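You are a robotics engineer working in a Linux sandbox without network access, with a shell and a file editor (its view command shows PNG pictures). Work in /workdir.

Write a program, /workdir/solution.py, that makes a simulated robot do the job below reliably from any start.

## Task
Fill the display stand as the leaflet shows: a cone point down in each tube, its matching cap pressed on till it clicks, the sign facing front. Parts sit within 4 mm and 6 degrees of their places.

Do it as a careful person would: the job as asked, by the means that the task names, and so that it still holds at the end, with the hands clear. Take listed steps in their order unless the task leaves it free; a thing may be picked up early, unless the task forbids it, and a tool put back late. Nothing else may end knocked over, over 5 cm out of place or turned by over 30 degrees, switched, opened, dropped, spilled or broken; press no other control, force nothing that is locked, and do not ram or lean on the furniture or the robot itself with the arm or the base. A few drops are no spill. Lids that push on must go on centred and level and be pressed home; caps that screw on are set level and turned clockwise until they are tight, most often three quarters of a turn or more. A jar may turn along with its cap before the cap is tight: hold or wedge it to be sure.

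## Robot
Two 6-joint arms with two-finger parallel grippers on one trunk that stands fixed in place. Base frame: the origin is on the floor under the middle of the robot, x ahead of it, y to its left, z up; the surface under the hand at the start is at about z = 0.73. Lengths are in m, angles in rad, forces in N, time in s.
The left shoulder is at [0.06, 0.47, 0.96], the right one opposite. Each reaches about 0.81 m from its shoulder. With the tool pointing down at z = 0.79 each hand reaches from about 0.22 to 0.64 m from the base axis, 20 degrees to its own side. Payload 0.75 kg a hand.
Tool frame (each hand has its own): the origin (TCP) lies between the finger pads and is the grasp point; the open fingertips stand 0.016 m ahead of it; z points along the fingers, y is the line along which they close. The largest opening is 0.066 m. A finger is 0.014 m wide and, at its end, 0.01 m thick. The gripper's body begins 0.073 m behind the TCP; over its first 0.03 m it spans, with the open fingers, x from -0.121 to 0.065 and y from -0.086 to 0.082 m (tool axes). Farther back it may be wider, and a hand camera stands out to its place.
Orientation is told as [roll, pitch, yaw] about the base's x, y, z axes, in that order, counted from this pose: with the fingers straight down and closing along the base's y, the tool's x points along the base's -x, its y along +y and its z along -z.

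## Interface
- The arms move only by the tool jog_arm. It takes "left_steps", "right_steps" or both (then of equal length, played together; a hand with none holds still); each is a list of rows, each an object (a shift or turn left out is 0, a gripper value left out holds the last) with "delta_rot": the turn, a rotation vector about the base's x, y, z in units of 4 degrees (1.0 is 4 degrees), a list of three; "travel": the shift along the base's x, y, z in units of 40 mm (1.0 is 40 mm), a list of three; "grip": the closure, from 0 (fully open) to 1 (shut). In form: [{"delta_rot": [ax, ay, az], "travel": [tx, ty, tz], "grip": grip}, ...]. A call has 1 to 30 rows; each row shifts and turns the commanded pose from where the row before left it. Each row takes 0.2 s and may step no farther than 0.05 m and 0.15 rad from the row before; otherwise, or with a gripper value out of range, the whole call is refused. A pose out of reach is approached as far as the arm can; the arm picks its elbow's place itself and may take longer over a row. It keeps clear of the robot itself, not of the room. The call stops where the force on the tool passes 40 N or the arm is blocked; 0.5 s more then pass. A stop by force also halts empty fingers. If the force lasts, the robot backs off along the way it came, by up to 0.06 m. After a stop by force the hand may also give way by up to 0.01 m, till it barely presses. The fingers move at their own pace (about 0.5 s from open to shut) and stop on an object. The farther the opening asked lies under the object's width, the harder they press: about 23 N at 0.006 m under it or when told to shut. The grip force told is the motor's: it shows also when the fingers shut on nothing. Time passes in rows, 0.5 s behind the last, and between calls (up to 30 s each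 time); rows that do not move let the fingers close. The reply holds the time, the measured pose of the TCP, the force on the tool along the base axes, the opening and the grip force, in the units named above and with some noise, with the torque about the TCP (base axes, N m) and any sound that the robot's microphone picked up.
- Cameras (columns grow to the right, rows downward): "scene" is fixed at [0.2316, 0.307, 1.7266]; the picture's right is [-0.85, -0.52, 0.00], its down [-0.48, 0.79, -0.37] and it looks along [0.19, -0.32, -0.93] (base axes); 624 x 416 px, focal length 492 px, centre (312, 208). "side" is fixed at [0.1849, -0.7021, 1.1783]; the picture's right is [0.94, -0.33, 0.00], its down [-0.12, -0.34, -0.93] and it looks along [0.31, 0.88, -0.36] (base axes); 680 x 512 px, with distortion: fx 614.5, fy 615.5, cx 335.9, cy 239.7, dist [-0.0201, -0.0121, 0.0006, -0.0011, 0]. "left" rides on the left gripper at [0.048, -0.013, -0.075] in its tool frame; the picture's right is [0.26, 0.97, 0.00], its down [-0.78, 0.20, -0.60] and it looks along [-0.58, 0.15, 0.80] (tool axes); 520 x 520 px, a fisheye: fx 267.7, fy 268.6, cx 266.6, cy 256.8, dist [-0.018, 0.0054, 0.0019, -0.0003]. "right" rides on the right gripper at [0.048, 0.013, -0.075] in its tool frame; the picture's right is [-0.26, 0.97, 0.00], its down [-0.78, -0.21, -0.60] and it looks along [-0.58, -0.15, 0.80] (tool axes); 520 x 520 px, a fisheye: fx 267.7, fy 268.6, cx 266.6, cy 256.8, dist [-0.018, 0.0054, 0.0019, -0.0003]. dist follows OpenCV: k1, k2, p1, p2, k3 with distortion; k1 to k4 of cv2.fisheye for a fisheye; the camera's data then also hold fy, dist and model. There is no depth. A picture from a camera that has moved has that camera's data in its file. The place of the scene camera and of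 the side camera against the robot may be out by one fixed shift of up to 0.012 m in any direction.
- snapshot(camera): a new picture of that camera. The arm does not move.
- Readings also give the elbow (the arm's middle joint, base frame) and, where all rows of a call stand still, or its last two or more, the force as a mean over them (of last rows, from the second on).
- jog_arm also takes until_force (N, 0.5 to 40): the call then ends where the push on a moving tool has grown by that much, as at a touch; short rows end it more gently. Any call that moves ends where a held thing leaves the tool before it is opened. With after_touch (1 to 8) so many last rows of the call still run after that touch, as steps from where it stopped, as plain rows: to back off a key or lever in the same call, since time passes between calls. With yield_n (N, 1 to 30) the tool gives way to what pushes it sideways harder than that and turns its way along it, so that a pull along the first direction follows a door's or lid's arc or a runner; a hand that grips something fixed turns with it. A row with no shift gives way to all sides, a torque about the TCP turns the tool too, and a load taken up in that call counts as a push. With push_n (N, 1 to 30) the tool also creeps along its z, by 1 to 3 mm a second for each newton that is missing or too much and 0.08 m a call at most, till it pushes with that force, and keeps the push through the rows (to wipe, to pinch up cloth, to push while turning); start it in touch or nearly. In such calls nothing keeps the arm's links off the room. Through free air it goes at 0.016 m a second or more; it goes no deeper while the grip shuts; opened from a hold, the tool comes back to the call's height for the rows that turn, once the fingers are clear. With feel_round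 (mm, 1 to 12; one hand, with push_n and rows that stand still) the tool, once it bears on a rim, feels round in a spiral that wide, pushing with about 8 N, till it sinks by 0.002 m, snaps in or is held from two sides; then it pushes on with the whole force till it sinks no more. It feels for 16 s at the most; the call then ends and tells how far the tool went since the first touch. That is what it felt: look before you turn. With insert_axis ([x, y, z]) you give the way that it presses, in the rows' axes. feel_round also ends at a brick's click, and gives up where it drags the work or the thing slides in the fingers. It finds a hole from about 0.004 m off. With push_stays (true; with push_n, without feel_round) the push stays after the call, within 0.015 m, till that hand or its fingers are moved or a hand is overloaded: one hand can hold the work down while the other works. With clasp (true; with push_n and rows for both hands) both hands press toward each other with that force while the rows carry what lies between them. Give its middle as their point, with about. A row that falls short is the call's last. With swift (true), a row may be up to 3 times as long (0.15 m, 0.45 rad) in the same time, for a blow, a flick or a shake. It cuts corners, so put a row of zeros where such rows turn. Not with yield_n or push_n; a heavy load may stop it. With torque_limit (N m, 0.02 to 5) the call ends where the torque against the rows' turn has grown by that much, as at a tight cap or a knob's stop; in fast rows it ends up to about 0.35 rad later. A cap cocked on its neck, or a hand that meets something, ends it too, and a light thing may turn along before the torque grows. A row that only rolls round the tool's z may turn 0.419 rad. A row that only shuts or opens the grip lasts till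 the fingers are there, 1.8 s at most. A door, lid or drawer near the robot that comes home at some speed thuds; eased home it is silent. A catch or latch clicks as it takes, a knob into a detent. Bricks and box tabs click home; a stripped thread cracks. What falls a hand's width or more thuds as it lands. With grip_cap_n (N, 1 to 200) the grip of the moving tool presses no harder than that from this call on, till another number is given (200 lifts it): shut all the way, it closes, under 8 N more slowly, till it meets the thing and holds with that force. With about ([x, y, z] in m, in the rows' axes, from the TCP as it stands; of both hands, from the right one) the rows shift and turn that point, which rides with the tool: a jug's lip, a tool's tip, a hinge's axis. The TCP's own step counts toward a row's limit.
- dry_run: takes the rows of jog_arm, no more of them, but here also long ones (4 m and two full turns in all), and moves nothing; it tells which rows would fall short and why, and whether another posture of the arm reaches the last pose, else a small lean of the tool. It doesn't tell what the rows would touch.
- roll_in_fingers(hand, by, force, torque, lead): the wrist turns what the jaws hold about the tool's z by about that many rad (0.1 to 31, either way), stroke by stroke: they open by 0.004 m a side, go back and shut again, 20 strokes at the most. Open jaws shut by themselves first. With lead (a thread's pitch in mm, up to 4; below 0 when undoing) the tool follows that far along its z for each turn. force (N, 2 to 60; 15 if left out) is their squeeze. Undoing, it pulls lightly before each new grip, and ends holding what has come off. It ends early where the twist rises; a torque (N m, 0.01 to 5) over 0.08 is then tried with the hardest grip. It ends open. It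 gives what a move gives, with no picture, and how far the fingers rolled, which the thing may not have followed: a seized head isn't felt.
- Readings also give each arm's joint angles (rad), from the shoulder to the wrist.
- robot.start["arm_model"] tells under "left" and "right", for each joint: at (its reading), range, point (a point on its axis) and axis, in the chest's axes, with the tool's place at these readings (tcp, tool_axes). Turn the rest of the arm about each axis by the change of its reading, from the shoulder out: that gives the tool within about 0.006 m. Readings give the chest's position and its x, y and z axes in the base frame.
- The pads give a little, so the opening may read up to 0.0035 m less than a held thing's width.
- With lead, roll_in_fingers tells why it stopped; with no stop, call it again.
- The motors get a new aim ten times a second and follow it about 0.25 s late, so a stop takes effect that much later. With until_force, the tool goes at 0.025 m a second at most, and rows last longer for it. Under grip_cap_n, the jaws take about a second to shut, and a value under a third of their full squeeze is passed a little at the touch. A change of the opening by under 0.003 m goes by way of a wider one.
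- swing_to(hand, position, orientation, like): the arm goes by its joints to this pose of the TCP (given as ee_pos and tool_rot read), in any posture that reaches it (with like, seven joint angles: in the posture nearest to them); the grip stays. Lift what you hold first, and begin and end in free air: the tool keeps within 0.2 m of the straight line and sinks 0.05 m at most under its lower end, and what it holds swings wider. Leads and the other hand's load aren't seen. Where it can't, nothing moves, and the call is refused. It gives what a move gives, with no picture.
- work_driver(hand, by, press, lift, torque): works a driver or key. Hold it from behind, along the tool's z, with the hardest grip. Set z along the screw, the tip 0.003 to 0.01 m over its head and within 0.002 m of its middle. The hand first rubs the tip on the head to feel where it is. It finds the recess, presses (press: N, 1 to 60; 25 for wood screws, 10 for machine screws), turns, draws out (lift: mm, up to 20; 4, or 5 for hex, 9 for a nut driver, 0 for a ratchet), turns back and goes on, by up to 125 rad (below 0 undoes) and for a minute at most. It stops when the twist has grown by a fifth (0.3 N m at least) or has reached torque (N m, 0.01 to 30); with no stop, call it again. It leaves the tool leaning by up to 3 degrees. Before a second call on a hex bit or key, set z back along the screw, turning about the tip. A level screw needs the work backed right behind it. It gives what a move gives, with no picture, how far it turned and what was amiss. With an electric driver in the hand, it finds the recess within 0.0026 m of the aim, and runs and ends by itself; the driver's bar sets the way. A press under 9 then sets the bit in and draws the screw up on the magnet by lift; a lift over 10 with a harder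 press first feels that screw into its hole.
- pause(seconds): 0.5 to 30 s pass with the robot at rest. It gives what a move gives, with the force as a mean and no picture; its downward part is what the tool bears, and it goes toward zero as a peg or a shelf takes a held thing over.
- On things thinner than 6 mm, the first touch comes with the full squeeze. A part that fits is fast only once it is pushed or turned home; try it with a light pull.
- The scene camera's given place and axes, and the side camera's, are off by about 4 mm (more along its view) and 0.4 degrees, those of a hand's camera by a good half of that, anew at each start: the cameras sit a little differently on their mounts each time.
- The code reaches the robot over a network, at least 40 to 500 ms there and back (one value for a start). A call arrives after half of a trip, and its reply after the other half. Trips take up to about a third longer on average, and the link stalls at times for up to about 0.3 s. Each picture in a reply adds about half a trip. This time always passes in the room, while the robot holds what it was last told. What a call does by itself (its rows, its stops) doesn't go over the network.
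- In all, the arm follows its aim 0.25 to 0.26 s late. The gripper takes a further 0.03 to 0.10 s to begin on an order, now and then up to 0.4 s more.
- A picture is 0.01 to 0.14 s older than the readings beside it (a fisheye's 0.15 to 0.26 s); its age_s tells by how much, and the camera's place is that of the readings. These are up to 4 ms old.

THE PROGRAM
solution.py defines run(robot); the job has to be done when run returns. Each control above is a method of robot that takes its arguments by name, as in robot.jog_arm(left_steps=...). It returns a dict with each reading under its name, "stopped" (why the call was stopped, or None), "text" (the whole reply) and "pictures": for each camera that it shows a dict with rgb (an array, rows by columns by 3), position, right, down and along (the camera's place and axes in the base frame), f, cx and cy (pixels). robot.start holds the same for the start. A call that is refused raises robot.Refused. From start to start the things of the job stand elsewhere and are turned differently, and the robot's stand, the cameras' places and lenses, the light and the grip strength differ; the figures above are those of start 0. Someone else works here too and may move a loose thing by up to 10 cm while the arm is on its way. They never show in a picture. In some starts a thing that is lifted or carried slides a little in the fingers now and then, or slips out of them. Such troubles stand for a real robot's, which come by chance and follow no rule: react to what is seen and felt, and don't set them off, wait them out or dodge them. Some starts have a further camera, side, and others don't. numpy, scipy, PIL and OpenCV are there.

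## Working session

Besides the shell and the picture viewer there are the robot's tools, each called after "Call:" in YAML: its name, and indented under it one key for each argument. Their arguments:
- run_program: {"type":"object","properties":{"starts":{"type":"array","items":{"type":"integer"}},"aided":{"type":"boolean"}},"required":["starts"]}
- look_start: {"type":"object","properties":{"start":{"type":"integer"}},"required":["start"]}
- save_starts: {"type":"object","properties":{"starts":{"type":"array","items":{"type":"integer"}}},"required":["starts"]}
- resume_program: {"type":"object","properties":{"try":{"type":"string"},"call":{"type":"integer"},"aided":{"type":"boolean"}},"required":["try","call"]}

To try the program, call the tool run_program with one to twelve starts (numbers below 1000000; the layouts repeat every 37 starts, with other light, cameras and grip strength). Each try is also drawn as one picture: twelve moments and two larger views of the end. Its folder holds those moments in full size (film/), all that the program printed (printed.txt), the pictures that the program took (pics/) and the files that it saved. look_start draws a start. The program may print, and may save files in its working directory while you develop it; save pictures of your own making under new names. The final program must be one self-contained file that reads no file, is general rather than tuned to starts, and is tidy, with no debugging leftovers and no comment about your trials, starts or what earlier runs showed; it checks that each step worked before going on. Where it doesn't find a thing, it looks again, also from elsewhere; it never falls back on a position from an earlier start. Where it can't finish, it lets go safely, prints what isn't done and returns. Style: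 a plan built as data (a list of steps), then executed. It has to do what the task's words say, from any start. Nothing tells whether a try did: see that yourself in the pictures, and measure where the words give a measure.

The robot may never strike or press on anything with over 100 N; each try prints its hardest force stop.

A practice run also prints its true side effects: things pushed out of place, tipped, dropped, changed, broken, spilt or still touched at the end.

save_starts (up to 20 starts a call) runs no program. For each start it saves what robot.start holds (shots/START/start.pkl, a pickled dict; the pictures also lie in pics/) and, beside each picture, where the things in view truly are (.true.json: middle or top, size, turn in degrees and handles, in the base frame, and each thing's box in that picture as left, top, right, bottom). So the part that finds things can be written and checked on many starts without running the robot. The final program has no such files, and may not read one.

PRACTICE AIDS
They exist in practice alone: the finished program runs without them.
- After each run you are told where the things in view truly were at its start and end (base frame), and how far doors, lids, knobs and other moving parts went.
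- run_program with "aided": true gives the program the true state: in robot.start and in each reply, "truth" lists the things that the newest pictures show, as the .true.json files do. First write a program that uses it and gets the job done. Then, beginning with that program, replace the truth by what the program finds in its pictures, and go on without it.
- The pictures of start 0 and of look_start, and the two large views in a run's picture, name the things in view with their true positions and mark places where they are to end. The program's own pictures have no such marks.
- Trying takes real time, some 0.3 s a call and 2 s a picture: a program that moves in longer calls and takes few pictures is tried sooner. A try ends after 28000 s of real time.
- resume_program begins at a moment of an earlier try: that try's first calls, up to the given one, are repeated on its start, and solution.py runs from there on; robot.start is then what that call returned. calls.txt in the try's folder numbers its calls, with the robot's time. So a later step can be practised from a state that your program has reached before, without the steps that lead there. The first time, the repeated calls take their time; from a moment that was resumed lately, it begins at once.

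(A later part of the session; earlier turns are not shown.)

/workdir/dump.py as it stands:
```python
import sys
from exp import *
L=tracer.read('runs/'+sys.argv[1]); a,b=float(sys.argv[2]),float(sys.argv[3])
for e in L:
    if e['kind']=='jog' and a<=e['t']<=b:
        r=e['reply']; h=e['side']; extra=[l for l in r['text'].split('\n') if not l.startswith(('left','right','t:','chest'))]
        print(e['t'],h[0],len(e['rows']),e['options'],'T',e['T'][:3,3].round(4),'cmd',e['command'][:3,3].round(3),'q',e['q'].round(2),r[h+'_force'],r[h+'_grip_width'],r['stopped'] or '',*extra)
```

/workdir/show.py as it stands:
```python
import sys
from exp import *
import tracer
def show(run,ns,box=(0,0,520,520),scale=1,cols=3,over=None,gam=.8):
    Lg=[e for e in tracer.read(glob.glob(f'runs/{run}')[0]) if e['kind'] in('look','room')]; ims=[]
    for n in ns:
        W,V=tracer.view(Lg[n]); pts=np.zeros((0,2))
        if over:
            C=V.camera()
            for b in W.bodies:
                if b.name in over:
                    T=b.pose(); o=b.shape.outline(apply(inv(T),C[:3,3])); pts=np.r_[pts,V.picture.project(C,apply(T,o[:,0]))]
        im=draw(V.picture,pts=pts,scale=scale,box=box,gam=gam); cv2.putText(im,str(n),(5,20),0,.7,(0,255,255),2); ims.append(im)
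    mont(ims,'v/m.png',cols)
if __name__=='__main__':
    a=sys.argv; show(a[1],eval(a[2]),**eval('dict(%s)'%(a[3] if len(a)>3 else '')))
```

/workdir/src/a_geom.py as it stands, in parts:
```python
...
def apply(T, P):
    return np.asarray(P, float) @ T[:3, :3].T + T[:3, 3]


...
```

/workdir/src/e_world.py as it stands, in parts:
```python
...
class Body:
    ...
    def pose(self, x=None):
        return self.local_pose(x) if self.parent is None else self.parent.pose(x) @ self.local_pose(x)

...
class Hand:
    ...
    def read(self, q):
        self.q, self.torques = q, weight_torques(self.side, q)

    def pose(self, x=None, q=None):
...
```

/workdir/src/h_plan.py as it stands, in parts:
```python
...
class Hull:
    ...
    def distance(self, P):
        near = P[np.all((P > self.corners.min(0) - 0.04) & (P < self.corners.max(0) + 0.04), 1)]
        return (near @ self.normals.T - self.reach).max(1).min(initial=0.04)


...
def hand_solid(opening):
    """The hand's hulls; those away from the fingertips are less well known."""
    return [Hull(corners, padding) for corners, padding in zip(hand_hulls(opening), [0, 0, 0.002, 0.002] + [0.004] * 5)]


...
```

```bash
cd /workdir && for s in 102 105; do echo "=== $s"; grep -n -B14 "TROUBLE" runs/019_start$s/log.txt | cut -c1-110 | head -50; done
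```

```text
=== 102
81-    stand 0.98/299 s3.3 x 1.4 -9.3 -0.0 -0.0 0.0 39.0
82-    tube 0.86/59 s1.0 x -0.1 0.1 0.1 -0.1 0.0 0.0
83-   move l t76 miss 1.2 0.1 2.2 T w17.8
84-tube entered [ 1.6 -0.3 19. ] mouth 27.8 inside 16.8 aside [-0.5  0.7  0. ] (t76)
85-   move l t78 miss 0.2 0.2 2.8 T w17.8
86-tube down [ 0.7 -0.   2.7] (t78)
87-   jaws 32.6 F 0.1
88-   move l t81 miss -1.6 0.6 -1.0 w32.6
89-  look 10 left
90-    stand 0.99/293 s6.3 x 1.1 -7.9 -0.0 -0.0 0.0 39.4
91-    stand 0.99/293 s5.9 x 1.0 -7.7 -0.0 -0.0 0.0 39.2
92-    find stand 0.70*0.99/294 at [0.439 0.037]
93-    find stand 0.46*0.51/299 at [0.464 0.072]
94-    find stand 0.44*0.24/276 at [0.417 0.052]
95:TROUBLE the stand is not where it was (t81)
=== 105
113-    stand 1.00/205 s0.9 x 8.7 3.3 0.0 -0.0 0.0 -20.2
114-    tube 0.78/59 s0.3 x 0.6 0.0 -0.2 -0.1 6.5 0.0
115-   move l t117 miss 0.4 -0.2 1.6 T w17.7
116-tube entered [ 0.6 -0.8 18.4] mouth 27.8 inside 16.8 aside [-0.6  0.7  0. ] (t117)
117-   move l t118 miss 0.5 -0.6 2.4 T w17.7
118-tube down [ 0.8 -1.1  2.4] (t118)
119-   jaws 32.8 F 0.1
120-   move l t121 miss -0.5 -0.8 -0.2 w32.8
121-  look 15 left
122-    stand 0.92/200 s8.7 x 7.7 1.1 0.0 -0.0 0.0 -24.6
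123-    stand 0.91/200 s7.9 x 7.6 0.8 0.0 -0.0 0.0 -24.9
124-    find stand 0.59*0.84/215 at [0.455 0.024]
125-    find stand 0.39*0.34/219 at [ 0.44  -0.016]
126-    find stand 0.37*0.38/192 at [0.472 0.064]
127:TROUBLE the stand is not where it was (t121)
--
503-    tube 0.77/52 s1.0 x -0.6 0.0 -0.2 3.4 -1.6 -0.0
504-   move r t467 miss -0.2 -0.2 0.8 w11.9
505-  look 70 right
506-    stand 0.81/161 s1.7 x 1.2 4.1 0.0 -0.0 0.0 -24.3
507-    cone 0.98/56 s0.7 x 1.2 -0.5 1.3 3.2 -13.6 0.0
508-    tube 0.77/52 s1.4 x -0.7 -0.2 -0.3 3.7 -1.4 -0.0
509-   move r t471 miss -1.9 -0.1 -1.1 T w11.9
510-cone entered [-2.  -0.5 63.9] mouth 81.0 inside 65.0 aside [0. 0. 0.] (t471)
511-  look 71 right
512-    stand 0.55/161 s2.0 x 1.3 4.4 0.0 -0.0 0.0 -25.0
513-    stand 0.54/199 s2.0 x -3.2 5.4 0.0 -0.0 0.0 -27.0
514-    find stand 0.34*0.52/166 at [0.439 0.027]
515-    find stand 0.34*0.63/158 at [0.449 0.027]
516-    find stand 0.29*0.36/189 at [ 0.434 -0.016]
517:TROUBLE the stand is not where it was (t471)
--
519-   move r t479 miss -0.6 -0.1 -0.4 w11.9
520-  look 72 room
521-    cone rack 0.99/162 s0.4 x 8.2 6.5 -0.0 0.0 0.0 35.7
522-    tube rack 0.96/243 s0.9 x -13.0 1.5 -0.0 0.0 -0.0 -19.7
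523-    sign holder 1.00/100 s0.5 x 3.1 4.7 0.0 -0.0 -0.0 22.4
524-    find stand 0.40*0.66/258 at [0.47  0.015]
525-fetch cone cost 0.03 right tilt 19 at [-0.  1. 97.] (t479)
526-   move r t487 miss -0.0 0.3 -0.5 w11.9
527-  look 73 right
528-    stand 0.34/189 s4.4 x 3.3 1.5 -0.0 0.0 -0.0 -32.2
529-    stand 0.47/206 s3.9 x 3.0 20.5 -0.0 0.0 -0.0 -20.4
530-    find stand 0.35*0.70/220 at [0.453 0.03 ]
531-    find stand 0.34*0.29/209 at [0.435 0.032]
532-    find stand 0.33*0.26/194 at [0.455 0.05 ]
533:TROUBLE the stand is not where it was (t487)
--
540-    tube 0.75/52 s3.3 x -0.6 0.0 -0.1 2.9 -0.9 -0.0
541-   move r t493 miss -0.9 -1.5 0.3 w11.9
```

```bash
cd /workdir && python show.py 019_start105 "[70,71,73]" "scale=1.2,cols=3,over=['stand']" && cp v/m.png v/a.png;  python show.py 019_start105 "[72]" "scale=2,cols=1,box=(150,50,450,300)"; sed -n 533,600p runs/019_start105/log.txt | cut -c1-100
```

```text
TROUBLE the stand is not where it was (t487)
fetch cone cost 0.00 right tilt 19 at [-0.  1. 97.] (t487)
   move r t490 miss 0.9 -0.3 -1.4 w11.9
  look 74 right
    stand 0.73/172 s2.8 x -3.8 0.4 0.0 -0.0 -0.0 -24.2
    cone 0.45/56 s0.9 x 0.8 -0.5 1.6 2.8 -16.0 0.0
    SLID [ -8.   2.   3. -19. -75.   7.] cone 0.93/56 s0.3 x -0.0 -0.1 0.0 1.9 -0.1 -0.0
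    tube 0.75/52 s3.3 x -0.6 0.0 -0.1 2.9 -0.9 -0.0
   move r t493 miss -0.9 -1.5 0.3 w11.9
  look 75 right
    stand 0.76/160 s1.1 x -3.3 1.0 0.0 -0.0 0.0 -26.5
    cone 0.96/56 s0.3 x -0.1 -0.1 0.1 2.3 -0.5 -0.0
    tube 0.73/52 s0.9 x -0.5 0.1 -0.1 3.8 -1.0 -0.0
   move r t496 miss 0.0 0.3 -3.7 T w11.9
cone entered [-0.  -0.  61.3] mouth 81.0 inside 65.0 aside [0. 0. 0.] (t496)
  look 76 right
    stand 0.59/159 s1.6 x -3.3 1.2 0.0 -0.0 0.0 -27.0
    stand 0.58/196 s1.8 x -7.2 1.7 0.0 -0.0 0.0 -27.9
    find stand 0.33*0.58/194 at [0.443 0.03 ]
    find stand 0.27*0.34/216 at [ 0.433 -0.013]
    find stand 0.25*0.38/212 at [0.421 0.035]
TROUBLE the stand is not where it was (t496)
   move r t499 miss -0.2 -0.3 -2.2 w11.9
   move r t505 miss 1.4 1.1 0.6 w11.9
  look 77 room
    cone rack 0.99/162 s0.2 x 8.2 6.6 -0.0 0.0 0.0 35.1
    tube rack 0.96/243 s0.3 x -13.0 1.3 -0.0 0.0 -0.0 -19.8
    sign holder 1.00/100 s0.3 x 3.0 4.9 0.0 0.0 -0.0 23.1
  look 78 room
    cone rack 0.86/161 s1.5 x 8.0 6.4 -0.0 0.0 0.0 36.0
    tube rack 0.94/243 s1.9 x -12.5 1.5 -0.0 0.0 -0.0 -18.7
    sign holder 0.40/82 s2.7 x 1.8 4.9 0.0 -0.0 -0.0 21.0
    find stand 0.33*0.28/216 at [0.39  0.055]
   move l t514 miss 1.2 1.3 -3.1 w66.0
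  look 79 left
    find stand 0.33*0.77/180 at [0.453 0.027]
    find stand 0.28*0.24/242 at [0.448 0.07 ]
    find stand 0.28*0.70/163 at [0.445 0.045]
fetch cone cost 0.20 right tilt 15 at [-2.  1. 98.] (t514)
   move l t521 miss 0.7 -0.9 0.5 w66.0
   move r t526 miss 1.9 -0.7 -0.2 w11.9
  look 80 right
    stand 0.64/194 s3.3 x -0.4 1.0 0.0 -0.0 0.0 -26.6
    cone 0.48/56 s1.0 x -0.1 -0.0 0.0 2.6 -0.8 0.0
    SLID [ -5.  -0.  -1.   5. -47.  -0.] cone 0.93/55 s0.3 x -0.1 0.1 0.1 -0.8 -1.1 0.0
    tube 0.73/52 s1.6 x -0.5 0.1 -0.1 4.3 -1.2 -0.0
   move r t528 miss -0.3 -0.1 -0.9 w11.9
  look 81 right
    stand 0.87/165 s0.9 x -0.1 1.2 0.0 -0.0 0.0 -27.1
    cone 0.98/55 s0.9 x -0.3 0.0 0.4 -0.5 -2.2 0.0
    tube 0.71/52 s0.6 x -0.4 0.1 -0.2 4.9 -1.4 -0.0
   move r t532 miss -0.5 -0.0 -2.8 T w11.9
cone entered [-0.8 -0.5 62.3] mouth 81.0 inside 65.0 aside [0. 0. 0.] (t532)
  look 82 right
    stand 0.67/157 s1.5 x -0.1 1.2 0.0 -0.0 0.0 -27.3
    cone 0.89/55 s0.5 x -0.4 0.0 0.5 -0.8 -3.3 0.0
    tube 0.79/52 s0.7 x -0.4 0.1 -0.2 5.6 -1.3 -0.0
cone seen [-0.9 -0.3 62. ] (t532)
   move r t535 miss -0.4 0.2 0.2 T w11.9
cone down [-0.7  0.   0.2] (t535)
   jaws 27.7 F 0.0
   move r t538 miss -0.0 -0.0 -0.7 w27.7
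  look 83 right
    stand 0.57/160 s2.1 x -0.5 1.3 0.0 -0.0 0.0 -26.3
    stand 0.57/199 s2.6 x -4.2 1.5 0.0 -0.0 0.0 -25.6
    find stand 0.37*0.60/194 at [0.449 0.03 ]
    find stand 0.29*0.38/172 at [ 0.434 -0.015]
    find stand 0.28*0.26/211 at [0.414 0.04 ]
```

View /workdir/v/a.png

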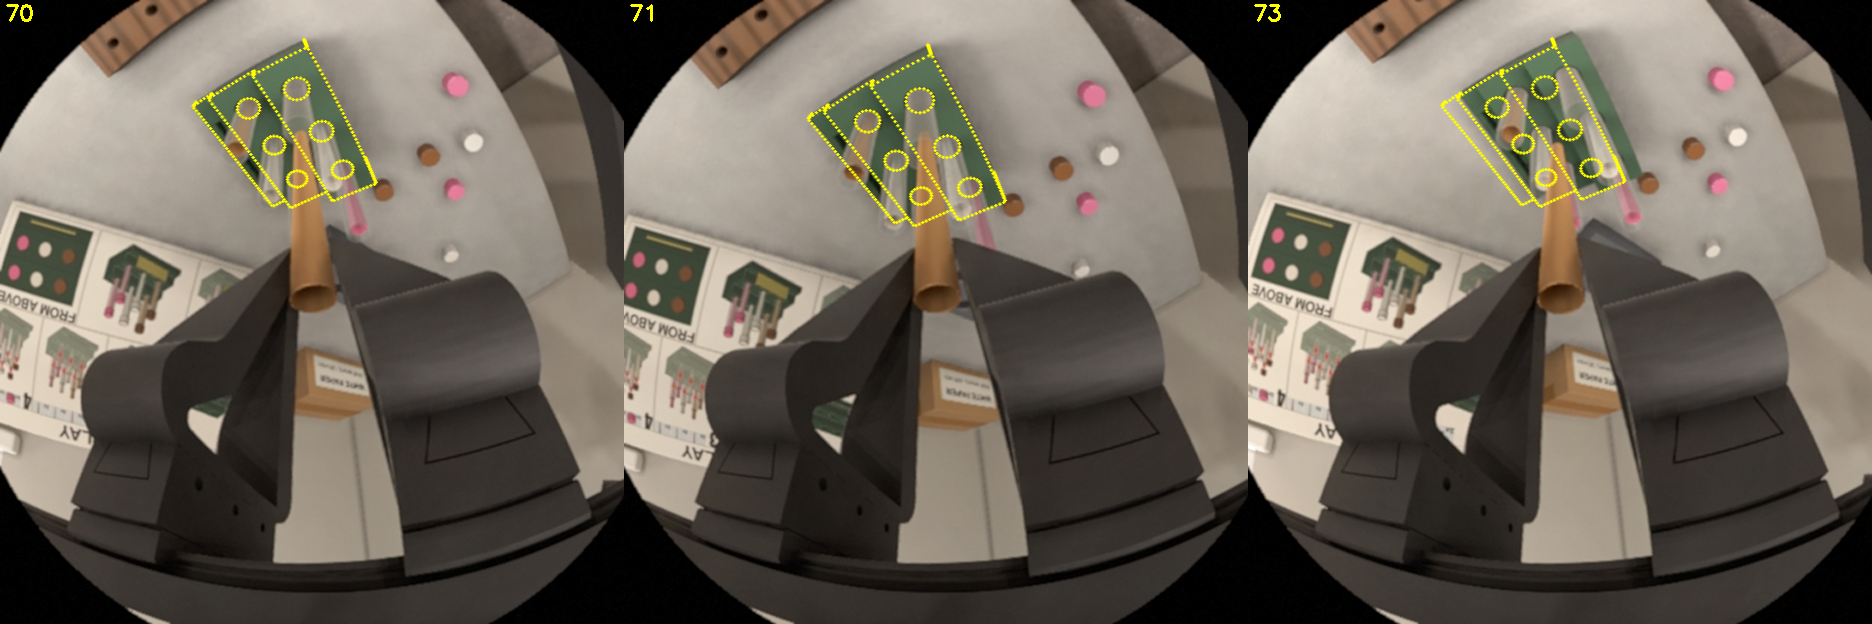

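```bash
cd /workdir && echo == 107; grep -n -B16 "TROUBLE" runs/019_start107/log.txt | cut -c1-110 | head -36; echo == 103;  grep -n -A200 "fetch sign" runs/019_start103/log.txt | grep -vE "rack|holder|stand " | cut -c1-110 | head -75
```

```text
== 107
569-fetch brown cap cost 0.31 left tilt 0 at [ 0.  0. 13.] (t516)
570-   move l t518 miss -0.4 0.1 -0.3 w38.2
571-   move l t521 miss 1.2 -0.3 1.1 w38.2
572-  look 80 left
573-    brown cap 1.00/52 s0.2 x 6.5 -3.5 -0.0 0.0 -0.0 -0.0
574-   move l t524 miss -2.7 0.1 -0.8 w38.2
575-  look 81 left
576-    stand 0.89/119 s1.7 x 7.1 4.9 0.0 0.0 -0.0 4.0
577-    tube rack 1.00/10 s0.7 x 1.5 7.9 -0.0 0.0 -0.0 -10.4
578-    brown cap 0.92/52 s1.3 x 6.5 -3.3 -0.0 0.0 -0.0 -0.0
579-   move l t527 miss 5.3 -8.2 11.2 w38.2
580-   move l t530 miss 5.7 -8.2 11.1 w38.2
581-   move l t531 miss 5.8 -8.3 11.0 w38.2
582-   move l t533 miss 5.7 -8.3 10.8 w38.2
583-   jaws 0.0 F 24.1
584-   jaws 37.9 F 0.2
585:TROUBLE the jaws have missed the brown cap (t535)
--
587-fetch brown cap cost 0.31 left tilt 0 at [ 0.  0. 13.] (t538)
588-   move l t540 miss -2.6 2.8 -6.3 w37.9
589-   move l t542 miss -1.3 1.0 -4.7 w37.9
590-  look 82 left
591-    brown cap 0.94/52 s0.3 x 6.6 -3.3 -0.0 0.0 -0.0 -0.0
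592-   move l t545 miss -1.9 3.0 -4.1 w37.9
593-  look 83 left
594-    stand 0.91/104 s1.3 x 7.3 5.2 0.0 0.0 -0.0 3.8
595-    tube rack 1.00/8 s0.7 x 1.5 8.1 -0.0 0.0 -0.0 -10.6
596-    brown cap 0.90/52 s0.5 x 6.7 -3.3 -0.0 0.0 -0.0 -0.0
597-   move l t548 miss 4.9 -7.3 11.1 w37.9
598-   move l t550 miss 4.8 -7.6 11.0 w37.9
599-   move l t551 miss 5.1 -8.0 10.5 w37.9
600-   move l t553 miss 5.2 -8.4 10.6 w37.9
601-   jaws 0.0 F 25.9
602-   jaws 38.2 F 0.1
603:TROUBLE the jaws have missed the brown cap (t556)
--
== 103
762:fetch sign cost 3.30 right tilt 0 at [38.  0. 36.] (t768)
763-   move r t776 miss 0.1 0.2 0.2 w19.8
764-  look 107 right
766-    sign 0.86/106 s1.1 x 0.1 -0.2 0.0 7.5 6.3 -0.0
767-   move r t778 miss 1.2 -0.3 -0.4 w19.8
768-  look 108 right
770-    sign 0.84/104 s0.5 x 0.2 -0.2 0.1 5.8 6.5 -0.0
771-   move r t782 miss 0.3 -0.1 0.3 w19.8
772-   jaws 1.8 F 30.7
773-   move r t787 miss -0.2 -2.0 -0.6 w1.8
774-   move r t790 miss -0.4 -2.2 -1.0 w1.8
775-  look 109 right
777-    sign 0.81/27 s0.4 x -0.2 -0.1 0.1 -1.5 6.1 -0.0
778-   move r t794 miss 0.1 0.8 -0.8 w1.8
779-  look 110 right
783-    sign 0.96/27 s0.3 x -0.2 -0.1 0.1 -1.1 6.8 -0.0
784-   move r t798 miss 0.1 1.0 1.0 T w1.8
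785-sign entered [0.1 1.1 1.1] mouth 5.8 inside 0.0 aside [-0.9  0.1  0. ] (t798)
786-   jaws 8.0 F 0.7
787-   move r t802 miss -0.8 1.2 1.3 w7.7
788-   jaws 11.7 F 0.2
789-   move r t807 miss 0.3 -0.3 -2.1 w11.7
790-  look 111 right
794-    sign in slot 0.88/34 s2.0 x 1.0 -0.3 -0.0 74.8 2.2 -1.4
795-sign lean 0.30 error [ -1.2   0.4   4.8 224.6 112.4  -5.4] (t807)
796-   move r t812 miss 0.8 -1.1 7.8 w12.0
797-   jaws 0.1 F 2.0
798-   move r t817 miss 2.3 4.7 9.1 T w0.1
799-   jaws 7.9 F 0.0
800-   move r t821 miss 1.3 -0.5 1.0 w7.9
801-   jaws 12.1 F 0.1
802-   move r t827 miss 0.9 1.1 -1.9 w12.1
803-  look 112 right
807-    sign in slot 0.74/35 s2.1 x -0.2 -0.1 -0.0 81.2 -0.9 -0.1
808-sign lean 0.30 error [-2.000e-01  5.000e-01 -0.000e+00  2.312e+02 -9.000e-01 -2.000e-01] (t827)
809-   move r t832 miss 1.5 -0.4 4.1 w12.2
810-   jaws 9.0 F 0.6
811-   move r t836 miss -1.2 1.6 3.8 w7.4
812-   jaws 12.1 F 0.1
813-   move r t841 miss 0.8 1.6 -8.0 w12.7
814-  look 113 right
818-    sign in slot 0.90/93 s1.9 x -1.4 0.1 0.5 14.1 3.4 -2.1
819-sign lean 0.30 error [  -1.4   -0.5    0.5 -135.9    3.2   -2.3] (t841)
820-   move r t846 miss 1.7 0.7 1.5 w12.8
821-   jaws 9.4 F 0.9
822-   move r t850 miss 3.1 5.4 1.0 w9.2
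823-   jaws 12.0 F 0.0
824-   move r t855 miss -0.9 0.3 -7.1 w12.0
825-  look 114 right
829-    sign in slot 0.84/69 s2.1 x -1.9 -0.1 0.4 -1.6 3.1 -1.3
830-sign lean 0.30 error [  -1.9   -0.6    0.4 -151.6    3.    -1.5] (t855)
831-   move r t860 miss 0.9 -0.1 1.7 w12.4
833-   move r t862 miss -4.2 -2.6 -7.4 w12.2
834-TROUBLE no part can be brought to its place (t862)
835-   move r t872 miss -0.6 2.1 6.0 w12.2
836-TROUBLE no part can be brought to its place (t872)
837-TROUBLE no part can be brought to its place (t872)
```

```bash
cd /workdir && python dump.py 019_start107 520 536 | cut -c1-260; python show.py 019_start107 "[80,81]" "scale=1.2,cols=3,over=['brown cap']" && cp v/m.png v/a.png;  python show.py 019_start103 "[110,111,112,113,114]" "scale=1.2,cols=3,over=['sign']"; python dump.py 019_start103 794 860 | cut -c1-200
```

```text
521.3 l 10 {} T [0.2873 0.1704 0.9062] cmd [0.288 0.187 0.918] q [-0.93  0.18  0.3   0.07  1.17  0.19] [5.3, -9.1, -0.4] 0.0382 
524.3 l 9 {} T [0.2831 0.1707 0.7801] cmd [0.283 0.186 0.782] q [-0.94  0.44  0.42  0.08  0.8   0.18] [-0.7, 2.0, 2.8] 0.0382 
527.4 l 9 {} T [0.2914 0.1629 0.763 ] cmd [0.285 0.186 0.753] q [-0.93  0.48  0.42  0.08  0.71  0.19] [-4.1, 5.5, 18.3] 0.0382 
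529.5 l 6 {} T [0.2918 0.1629 0.7628] cmd [0.282 0.191 0.749] q [-0.93  0.48  0.42  0.08  0.71  0.18] [-3.9, 4.6, 20.4] 0.0382 
531.2 l 5 {} T [0.292  0.1628 0.7628] cmd [0.28  0.194 0.745] q [-0.93  0.48  0.42  0.08  0.71  0.19] [-0.2, -0.7, 24.3] 0.0382 
532.9 l 5 {} T [0.2917 0.1628 0.7626] cmd [0.277 0.196 0.742] q [-0.93  0.48  0.42  0.08  0.71  0.18] [-4.9, 5.8, 28.6] 0.0382 
534.0 l 1 {'grip_cap_n': 200} T [0.2916 0.1628 0.7625] cmd [0.277 0.196 0.742] q [-0.93  0.48  0.42  0.08  0.71  0.18] [-3.5, 6.4, 28.1] 0.0 
535.1 l 1 {} T [0.2916 0.1628 0.7624] cmd [0.277 0.196 0.742] q [-0.93  0.49  0.42  0.08  0.71  0.18] [-3.9, 6.2, 28.8] 0.0379 
794.1 r 10 {} T [ 0.4336 -0.0117  0.7991] cmd [ 0.427 -0.003  0.804] q [ 0.99  0.94 -0.61 -0.31  1.1  -0.4 ] [2.0, 2.2, 3.6] 0.0018 
797.5 r 9 {} T [ 0.4346 -0.0114  0.783 ] cmd [ 0.433 -0.001  0.791] q [ 0.99  0.97 -0.61 -0.31  1.08 -0.39] [-11.1, -15.5, 4.0] 0.0018 
799.5 r 1 {} T [ 0.4351 -0.0109  0.7834] cmd [ 0.433 -0.001  0.791] q [ 0.99  0.97 -0.62 -0.31  1.08 -0.39] [5.9, 6.8, 2.3] 0.008 
801.9 r 8 {} T [ 0.4432 -0.0121  0.7846] cmd [ 0.441 -0.003  0.792] q [ 0.97  0.98 -0.64 -0.3   1.08 -0.41] [-11.1, -16.8, 1.8] 0.0077 
803.8 r 1 {} T [ 0.4438 -0.0115  0.7844] cmd [ 0.441 -0.003  0.793] q [ 0.97  0.98 -0.64 -0.3   1.08 -0.41] [5.0, 7.4, 0.5] 0.0117 
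807.0 r 12 {} T [ 0.4441 -0.0118  0.8123] cmd [0.445 0.003 0.851] q [ 0.97  0.95 -0.66 -0.29  1.14 -0.44] [-1.6, -1.5, -5.8] 0.0117 
812.2 r 14 {} T [ 0.4366 -0.0135  0.7911] cmd [ 0.431 -0.004  0.788] q [ 0.99  0.96 -0.62 -0.31  1.1  -0.39] [-9.9, -15.9, 11.2] 0.012 
814.0 r 1 {'grip_cap_n': 3} T [ 0.4412 -0.0125  0.7925] cmd [ 0.431 -0.004  0.788] q [ 0.98  0.96 -0.61 -0.33  1.08 -0.38] [0.9, -1.0, 11.2] 0.0001 
816.6 r 9 {} T [ 0.4459 -0.0135  0.7923] cmd [ 0.44  -0.01   0.785] q [ 0.97  0.96 -0.61 -0.31  1.06 -0.41] [-3.8, -3.5, 12.9] 0.0001 
819.0 r 1 {} T [ 0.4458 -0.0132  0.7929] cmd [ 0.44  -0.01   0.785] q [ 0.97  0.96 -0.61 -0.32  1.06 -0.41] [2.1, 4.9, 0.0] 0.0079 
821.4 r 8 {} T [ 0.4456 -0.014   0.7841] cmd [ 0.441 -0.002  0.79 ] q [ 0.98  0.95 -0.56 -0.34  1.   -0.38] [-9.3, -14.5, 5.0] 0.0079 
823.4 r 1 {} T [ 0.4458 -0.0136  0.7842] cmd [ 0.441 -0.002  0.791] q [ 0.98  0.95 -0.56 -0.34  1.   -0.38] [4.2, 6.9, 1.0] 0.0121 
826.6 r 12 {} T [ 0.447  -0.0126  0.8122] cmd [0.447 0.004 0.85 ] q [ 0.98  0.88 -0.51 -0.35  0.98 -0.37] [5.0, 6.6, -5.3] 0.0121 
832.3 r 16 {} T [ 0.437  -0.0127  0.7873] cmd [ 0.43  -0.001  0.784] q [ 0.99  0.94 -0.56 -0.34  1.02 -0.36] [-1.0, -2.6, 11.3] 0.0122 
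833.8 r 1 {} T [ 0.4384 -0.0132  0.7871] cmd [ 0.43  -0.001  0.784] q [ 0.99  0.94 -0.56 -0.34  1.02 -0.36] [-4.3, -9.9, 12.8] 0.009 
836.0 r 7 {} T [ 0.4428 -0.0114  0.7871] cmd [0.441 0.    0.786] q [ 0.98  0.97 -0.61 -0.32  1.06 -0.39] [-17.6, -21.8, 13.7] 0.0074 
838.0 r 1 {} T [ 0.441  -0.0106  0.7877] cmd [0.441 0.    0.787] q [ 0.98  0.96 -0.61 -0.32  1.06 -0.38] [1.3, 4.1, 4.3] 0.0121 
841.2 r 12 {} T [ 0.4419 -0.0091  0.8097] cmd [0.443 0.007 0.848] q [ 0.98  0.92 -0.6  -0.31  1.07 -0.39] [5.0, 6.3, -4.5] 0.0127 
846.4 r 13 {} T [ 0.4521 -0.012   0.7847] cmd [ 0.447 -0.003  0.781] q [ 0.96  0.99 -0.66 -0.31  1.07 -0.42] [-10.8, -12.9, 11.0] 0.0128 
847.5 r 1 {} T [ 0.4514 -0.0107  0.7846] cmd [ 0.447 -0.003  0.782] q [ 0.97  1.   -0.66 -0.31  1.07 -0.42] [-1.8, 0.6, 10.4] 0.0094 
849.5 r 6 {} T [ 0.4486 -0.0068  0.7843] cmd [0.442 0.002 0.786] q [ 0.97  1.   -0.67 -0.31  1.07 -0.41] [1.5, 3.4, 6.7] 0.0092 
851.5 r 1 {} T [ 0.4493 -0.0063  0.7851] cmd [0.442 0.002 0.786] q [ 0.97  1.   -0.67 -0.31  1.07 -0.41] [5.0, 7.8, 0.8] 0.012 
854.8 r 12 {} T [ 0.4485 -0.006   0.808 ] cmd [0.449 0.01  0.847] q [ 0.97  0.96 -0.67 -0.3   1.11 -0.43] [3.4, 4.2, -4.3] 0.012 
859.8 r 12 {} T [ 0.4519 -0.0131  0.785 ] cmd [ 0.447 -0.005  0.782] q [ 0.96  1.   -0.67 -0.3   1.09 -0.43] [-6.2, -9.1, 11.1] 0.0124 
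```

View /workdir/v/a.png

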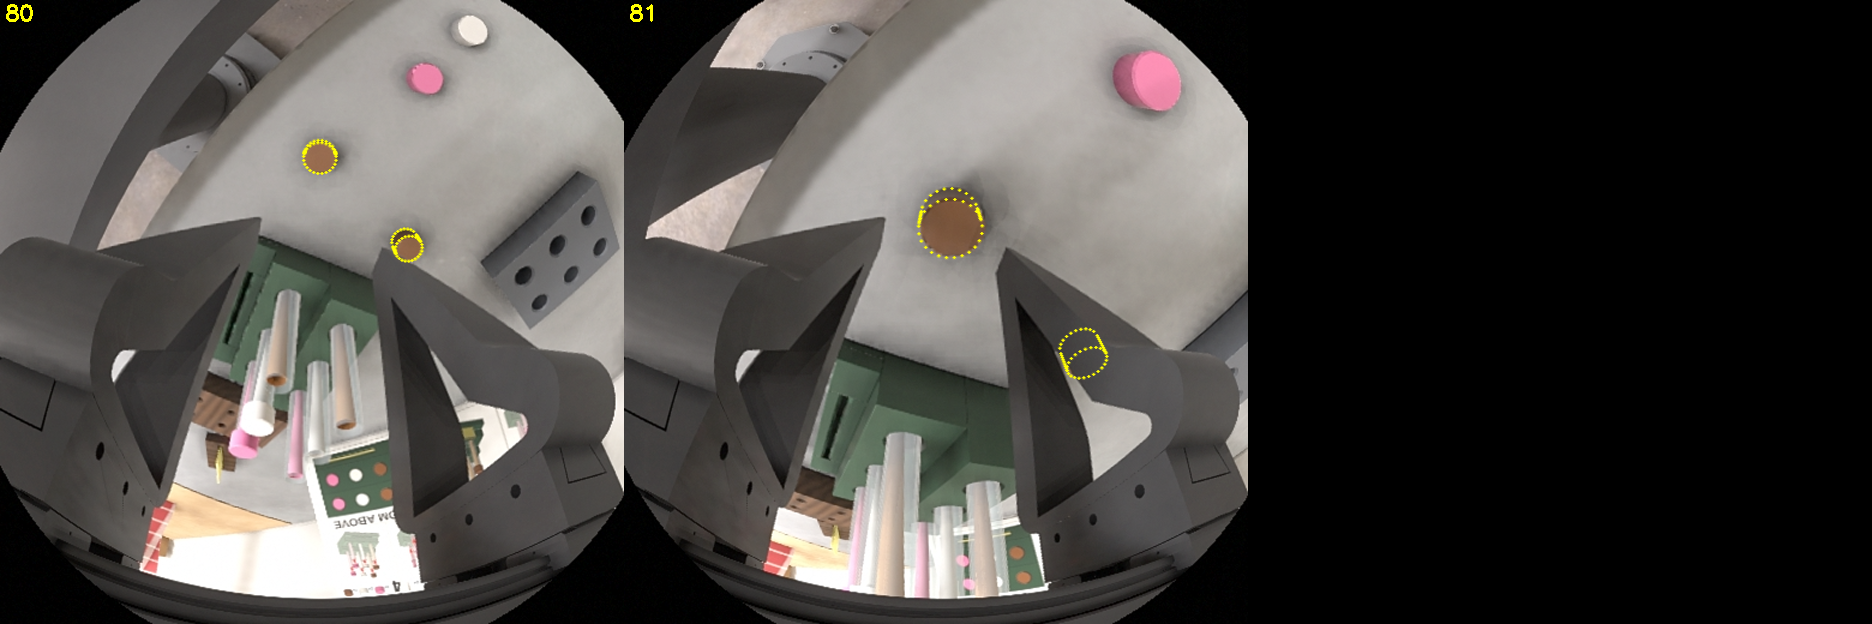

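View /workdir/v/m.png

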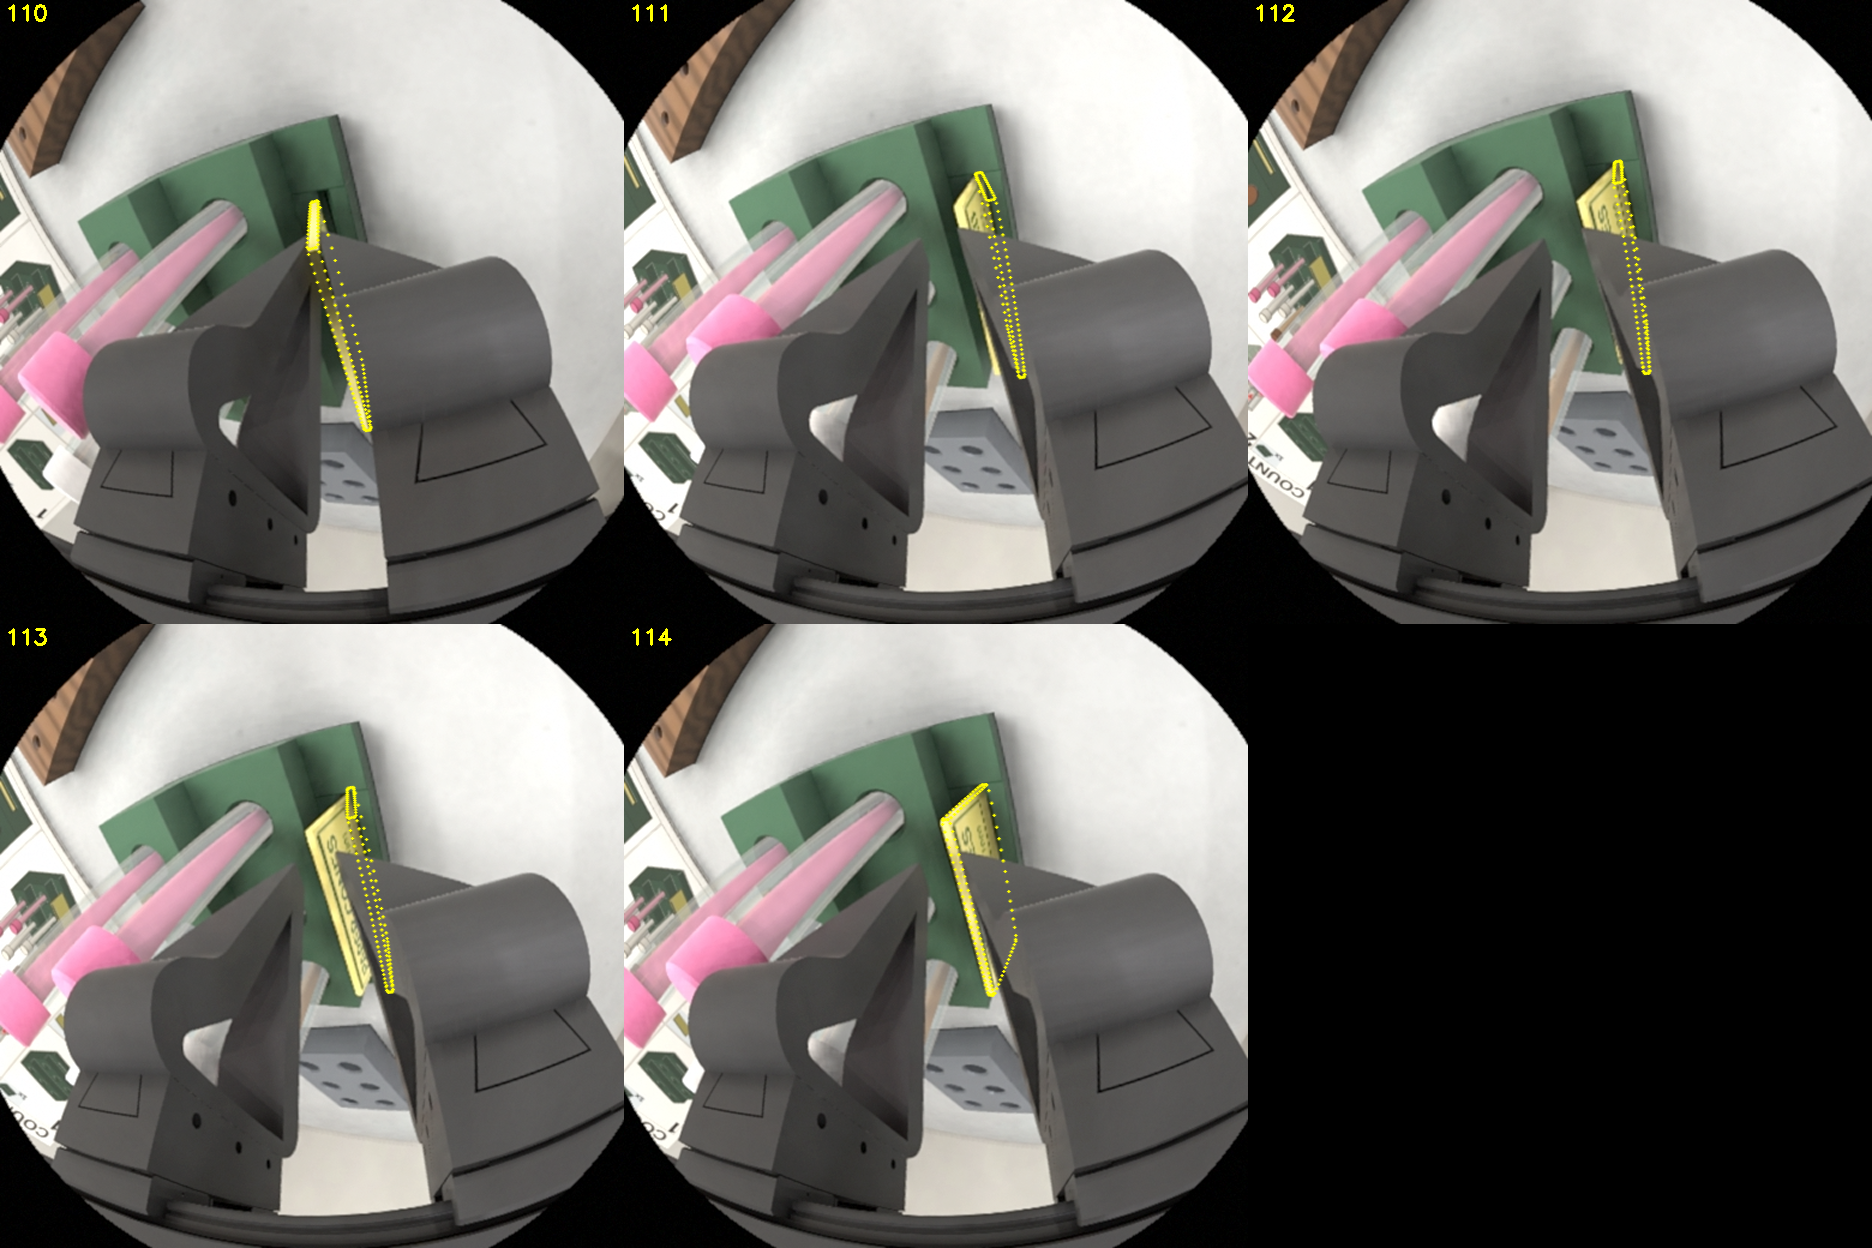

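```bash
cd /workdir && cat > t46.py <<'E'
from exp import *
# nearest bodies in tool axes at a time
run,t=sys.argv[1],float(sys.argv[2])
L=tracer.read('runs/'+run); W=None
for e in L:
    if e['kind']=='look': last=e
    if e['kind']=='jog' and e['t']>=t: break
W=pickle.loads(last['world']); T=e['T']; hulls=hand_solid(round(e['opening'],3))
print(T[:3,3], 'heading x',T[:3,0].round(2),'z',T[:3,2].round(2))
for b in W.bodies:
    if isinstance(b.parent,Hand): continue
    P=apply(inv(T)@b.pose(),b.shape.skin); d=[h.distance(P) for h in hulls]
    if min(d)<.02: print(b.name,b.top.round(3),'top in tool',apply(inv(T),b.top).round(4),'hull',np.argmin(d),round(min(d),4))
E
python t46.py 019_start107 527; python t46.py 019_start103 846; grep -h "sign lean" runs/019_start1*/log.txt | cut -c1-80; for s in 104 108 109; do echo "== $s"; grep -E "entered|press |TROUBLE|fetch|heard|cone seen|down" runs/019_start$s/log.txt | grep -B9 -A3 TROUBLE | cut -c1-110; done
```

```text
[0.2914 0.1629 0.763 ] heading x [-0.49  0.87 -0.04] z [ 0.02 -0.03 -1.  ]
brown cap [0.284 0.174 0.745] top in tool [ 0.014  -0.001   0.0174] hull 1 0.0073
white cap [0.36  0.033 0.862] top in tool [-0.1507 -0.0043 -0.0927] hull 7 0.014
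tube [0.36  0.033 0.855] top in tool [-0.1506 -0.0043 -0.0865] hull 7 0.0167
tube [0.344 0.077 0.855] top in tool [-0.1045  0.0032 -0.0879] hull 7 0.0037
tube [0.39  0.093 0.875] top in tool [-0.1134  0.0515 -0.107 ] hull 7 0.014
cone [0.343 0.076 0.851] top in tool [-0.1045  0.0016 -0.0835] hull 7 0.0082
cone [0.389 0.092 0.87 ] top in tool [-0.1143  0.0502 -0.1024] hull 7 0.0156
[ 0.4521 -0.012   0.7847] heading x [-0.09 -1.   -0.01] z [ 0.31 -0.02 -0.95]
stand [0.499 0.016 0.786] top in tool [-0.0322 -0.0424  0.013 ] hull 1 0.0064
white cap [0.534 0.013 0.881] top in tool [-0.0327 -0.1058 -0.0666] hull 4 0.0077
pink cap [ 0.53  -0.033  0.882] top in tool [ 0.0136 -0.1056 -0.0673] hull 4 0.0053
white cap [0.486 0.017 0.861] top in tool [-0.0325 -0.0533 -0.0627] hull 3 0.0029
pink cap [ 0.482 -0.029  0.861] top in tool [ 0.0134 -0.0533 -0.0629] hull 3 0.0007
tube [ 0.482 -0.029  0.855] top in tool [ 0.0133 -0.0518 -0.0574] hull 3 0.0016
tube [0.486 0.017 0.855] top in tool [-0.0323 -0.0519 -0.057 ] hull 3 0.0038
tube [ 0.53  -0.034  0.875] top in tool [ 0.0138 -0.1041 -0.0615] hull 4 0.0099
tube [0.535 0.013 0.876] top in tool [-0.0327 -0.1044 -0.0609] hull 4 0.0121
cone [0.534 0.013 0.871] top in tool [-0.0334 -0.1027 -0.057 ] hull 4 0.0158
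cone [0.486 0.017 0.851] top in tool [-0.0329 -0.0503 -0.053 ] hull 3 0.0061
cone [ 0.53  -0.033  0.871] top in tool [ 0.0129 -0.1021 -0.0575] hull 4 0.0138
cone [ 0.481 -0.028  0.851] top in tool [ 0.0128 -0.0495 -0.0536] hull 3 0.0042
sign [0.441 0.022 0.777] top in tool [-0.033   0.0157  0.0035] hull 0 0.0001
sign lean 0.40 error [ 0.1  0.1  0.1  5.6 -2.   0.3] (t778)
sign lean 0.20 error [-0.1  0.2  0.3 -2.2 -4.5  0. ] (t736)
sign lean 0.30 error [0.9 0.2 0.  0.4 2.5 0.3] (t709)
sign lean 0.30 error [ -1.2   0.4   4.8 224.6 112.4  -5.4] (t807)
sign lean 0.30 error [-2.000e-01  5.000e-01 -0.000e+00  2.312e+02 -9.000e-01 -2.
sign lean 0.30 error [  -1.4   -0.5    0.5 -135.9    3.2   -2.3] (t841)
sign lean 0.30 error [  -1.9   -0.6    0.4 -151.6    3.    -1.5] (t855)
sign lean 0.40 error [ 0.4  0.  -0.   5.   1.1  0.4] (t802)
sign lean 0.10 error [ 0.   0.2 -0.  -5.6 -0.6 -0.9] (t860)
sign lean 0.30 error [-9.000e-01  4.000e-01  1.000e-01  1.513e+02 -4.100e+00 -2.
sign lean 0.30 error [-0.7  0.   0.2 -5.2 -4.3 -1.3] (t834)
sign lean 0.30 error [ 0.   0.4  0.2 -1.3 -1.2  1.1] (t797)
sign lean 0.30 error [-0.4  0.2 -0.  -0.8 -0.4 -1.3] (t810)
== 104
   heard snap stopped None
press 5: [-0.4 -0.  -1.1 -0.2  2.8 -2.6] snap (t564)
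== press a pink cap on tube 6 (t568)
fetch pink cap cost 1.16 right tilt 40 at [-0. -0. 13.] (t568)
pink cap entered [ 2.5  2.  10.9] mouth 9.0 inside 2.0 aside [-0.4 -0.3  0. ] (t605)
pink cap entered [1.8 2.5 9.8] mouth 9.0 inside 2.0 aside [-1.2 -0.9  0. ] (t610)
pink cap entered [ 2.1  1.6 11.3] mouth 9.0 inside 2.0 aside [-1.   0.5  0. ] (t616)
pink cap entered [ 0.5  0.5 10. ] mouth 9.0 inside 2.0 aside [ 0.2 -1.1  0. ] (t621)
pink cap entered [ 1.8  3.3 11.1] mouth 9.0 inside 2.0 aside [0.8 0.6 0. ] (t627)
TROUBLE the pink cap catches on the rim (t627)
fetch pink cap cost 0.50 right tilt 53 at [ 4. -1. 11.] (t628)
pink cap entered [ 1.4  2.  10.9] mouth 9.0 inside 2.0 aside [-0.5  0.   0. ] (t637)
pink cap entered [ 0.9  1.7 10.8] mouth 9.0 inside 2.0 aside [-1.5  0.1 -0. ] (t642)
pink cap entered [ 2.   2.3 10.9] mouth 9.0 inside 2.0 aside [-0.5  1.   0. ] (t647)
pink cap entered [ 2.   2.2 10.7] mouth 9.0 inside 2.0 aside [-0.6 -1.   0. ] (t652)
pink cap entered [ 2.   1.7 10.7] mouth 9.0 inside 2.0 aside [ 1.  -0.1  0. ] (t657)
TROUBLE the pink cap catches on the rim (t657)
fetch pink cap cost 0.49 right tilt 52 at [ 4. -1. 11.] (t658)
pink cap entered [ 2.1  1.7 10.9] mouth 9.0 inside 2.0 aside [-0.5  0.   0. ] (t665)
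pink cap entered [0.1 0.7 2.4] mouth 9.0 inside 2.0 aside [-1.5  0.1 -0. ] (t670)
== 108
== press a white cap on tube 5 (t598)
fetch white cap cost 1.04 left tilt 0 at [ 0.  0. 13.] (t598)
   heard snap stopped None
white cap entered [-0.1  2.   0.5] mouth 9.0 inside 2.0 aside [-0.2  0.2  0. ] (t622)
press 5: [ 0.3  0.7 -0.6 -1.5 -0.7  0.1] None (t624)
press 10: [-0.2  1.1 -0.8 -1.5 -0.7  0. ] None (t625)
press 15: [-0.6  2.  -0.8  2.1 -1.4 -1.9] None (t626)
press 20: [-1.6  3.2 -1.1  5.   2.1 -1.9] None (t627)
press 25: [-2.4  4.  -2.   9.6  4.  -1.9] None (t629)
TROUBLE the cap has not clicked (t630)
fetch white cap cost 0.04 left tilt 0 at [ 1.  0. 13.] (t632)
white cap entered [ 2.9 -5.2 24.8] mouth 9.0 inside 2.0 aside [-0.2  0.3  0. ] (t643)
white cap entered [ 2.1 -3.4 25.1] mouth 9.0 inside 2.0 aside [-0.8  1.  -0. ] (t651)
white cap entered [ 3.5 -5.6 26.4] mouth 9.0 inside 2.0 aside [0.6 0.9 0. ] (t657)
white cap entered [ 3.  -6.  25.1] mouth 9.0 inside 2.0 aside [-1.  -0.4  0. ] (t662)
white cap entered [ 3.1 -7.6 26. ] mouth 9.0 inside 2.0 aside [ 0.7 -0.9  0. ] (t668)
TROUBLE the white cap catches on the rim (t668)
fetch white cap cost 0.01 left tilt 8 at [ 1.  0. 10.] (t670)
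white cap entered [-1.  -0.1 -0.7] mouth 9.0 inside 2.0 aside [-0.2  0.4  0. ] (t679)
press 5: [-1.  -0.4 -1.2  3.7  2.9 -3.4] None (t680)
press 10: [-1.6  0.1 -1.5  3.7  2.9 -3.5] None (t681)
press 15: [-2.   1.1 -1.7  6.5  4.1 -3.5] None (t682)
press 20: [-2.7  2.7 -2.2 13.7  5.  -5.1] None (t684)
press 25: [-3.4  4.1 -3.1 20.2  7.7 -5. ] None (t685)
TROUBLE the cap has not clicked (t686)
   heard pop stopped None
fetch white cap cost 0.01 left tilt 8 at [1. 0. 9.] (t688)
white cap entered [-0.8 -0.2  0.9] mouth 9.0 inside 2.0 aside [-0.2  0.4  0. ] (t696)
== 109
fetch tube cost 0.21 left tilt 30 at [ -0.  -0. 103.] (t55)
tube entered [ 2.  -4.7 25.6] mouth 27.8 inside 16.8 aside [-0.6  0.6  0. ] (t83)
tube entered [ 1.2 -1.1 23.2] mouth 27.8 inside 16.8 aside [-1.3  1.4 -0. ] (t89)
tube entered [ 2.5 -1.3 23.7] mouth 27.8 inside 16.8 aside [0.1 1.3 0. ] (t94)
tube entered [ 1.6 -2.1 23.8] mouth 27.8 inside 16.8 aside [-1.3 -0.1  0. ] (t100)
tube entered [ 2.2 -3.2 24.2] mouth 27.8 inside 16.8 aside [ 0.4 -0.4  0. ] (t105)
TROUBLE the tube catches on the rim (t105)
fetch tube cost 0.09 left tilt 37 at [ -5.  -1. 105.] (t107)
tube entered [ 2.9 -0.4 22.6] mouth 27.8 inside 16.8 aside [-0.5  0.8  0. ] (t119)
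tube entered [ 2.8 -2.8 23.1] mouth 27.8 inside 16.8 aside [-1.1  1.6 -0. ] (t125)
tube entered [ 2.7 -0.9 22.8] mouth 27.8 inside 16.8 aside [0.3 1.3 0. ] (t130)
tube entered [ 1.4 -2.5 24.1] mouth 27.8 inside 16.8 aside [-1.4  0.3  0. ] (t135)
tube entered [ 2.5 -2.9 23.8] mouth 27.8 inside 16.8 aside [ 0.3 -0.5  0. ] (t140)
TROUBLE the tube catches on the rim (t140)
fetch tube cost 0.13 left tilt 39 at [ -5.  -1. 105.] (t142)
tube entered [ 0.7  1.6 18.6] mouth 27.8 inside 16.8 aside [-0.3  0.9  0. ] (t154)
tube down [1.1 0.6 2.3] (t156)
--
cone down [0.3 0.7 0.4] (t358)
fetch cone cost 0.53 right tilt 30 at [ 0. -0. 99.] (t360)
cone entered [-0.6  0.9 66. ] mouth 81.0 inside 65.0 aside [0. 0. 0.] (t390)
cone seen [-0.7 -0.4 65.1] (t390)
cone down [-0.1  0.1  0.8] (t392)
fetch cone cost 0.21 right tilt 25 at [-0.  0. 99.] (t396)
cone entered [ 0.1 -0.  66.5] mouth 81.0 inside 65.0 aside [0. 0. 0.] (t421)
cone seen [ 0.6 -0.7 66.3] (t421)
cone down [ 0.8 -0.4  1.5] (t423)
TROUBLE the cone is not in its place (t438)
fetch cone cost 0.28 right tilt 30 at [ 0. -0. 99.] (t438)
cone entered [ 3.7  3.8 73.6] mouth 81.0 inside 65.0 aside [0. 0. 0.] (t465)
cone entered [ 3.3  2.3 74. ] mouth 81.0 inside 65.0 aside [-0.6 -0.8  0. ] (t471)
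```

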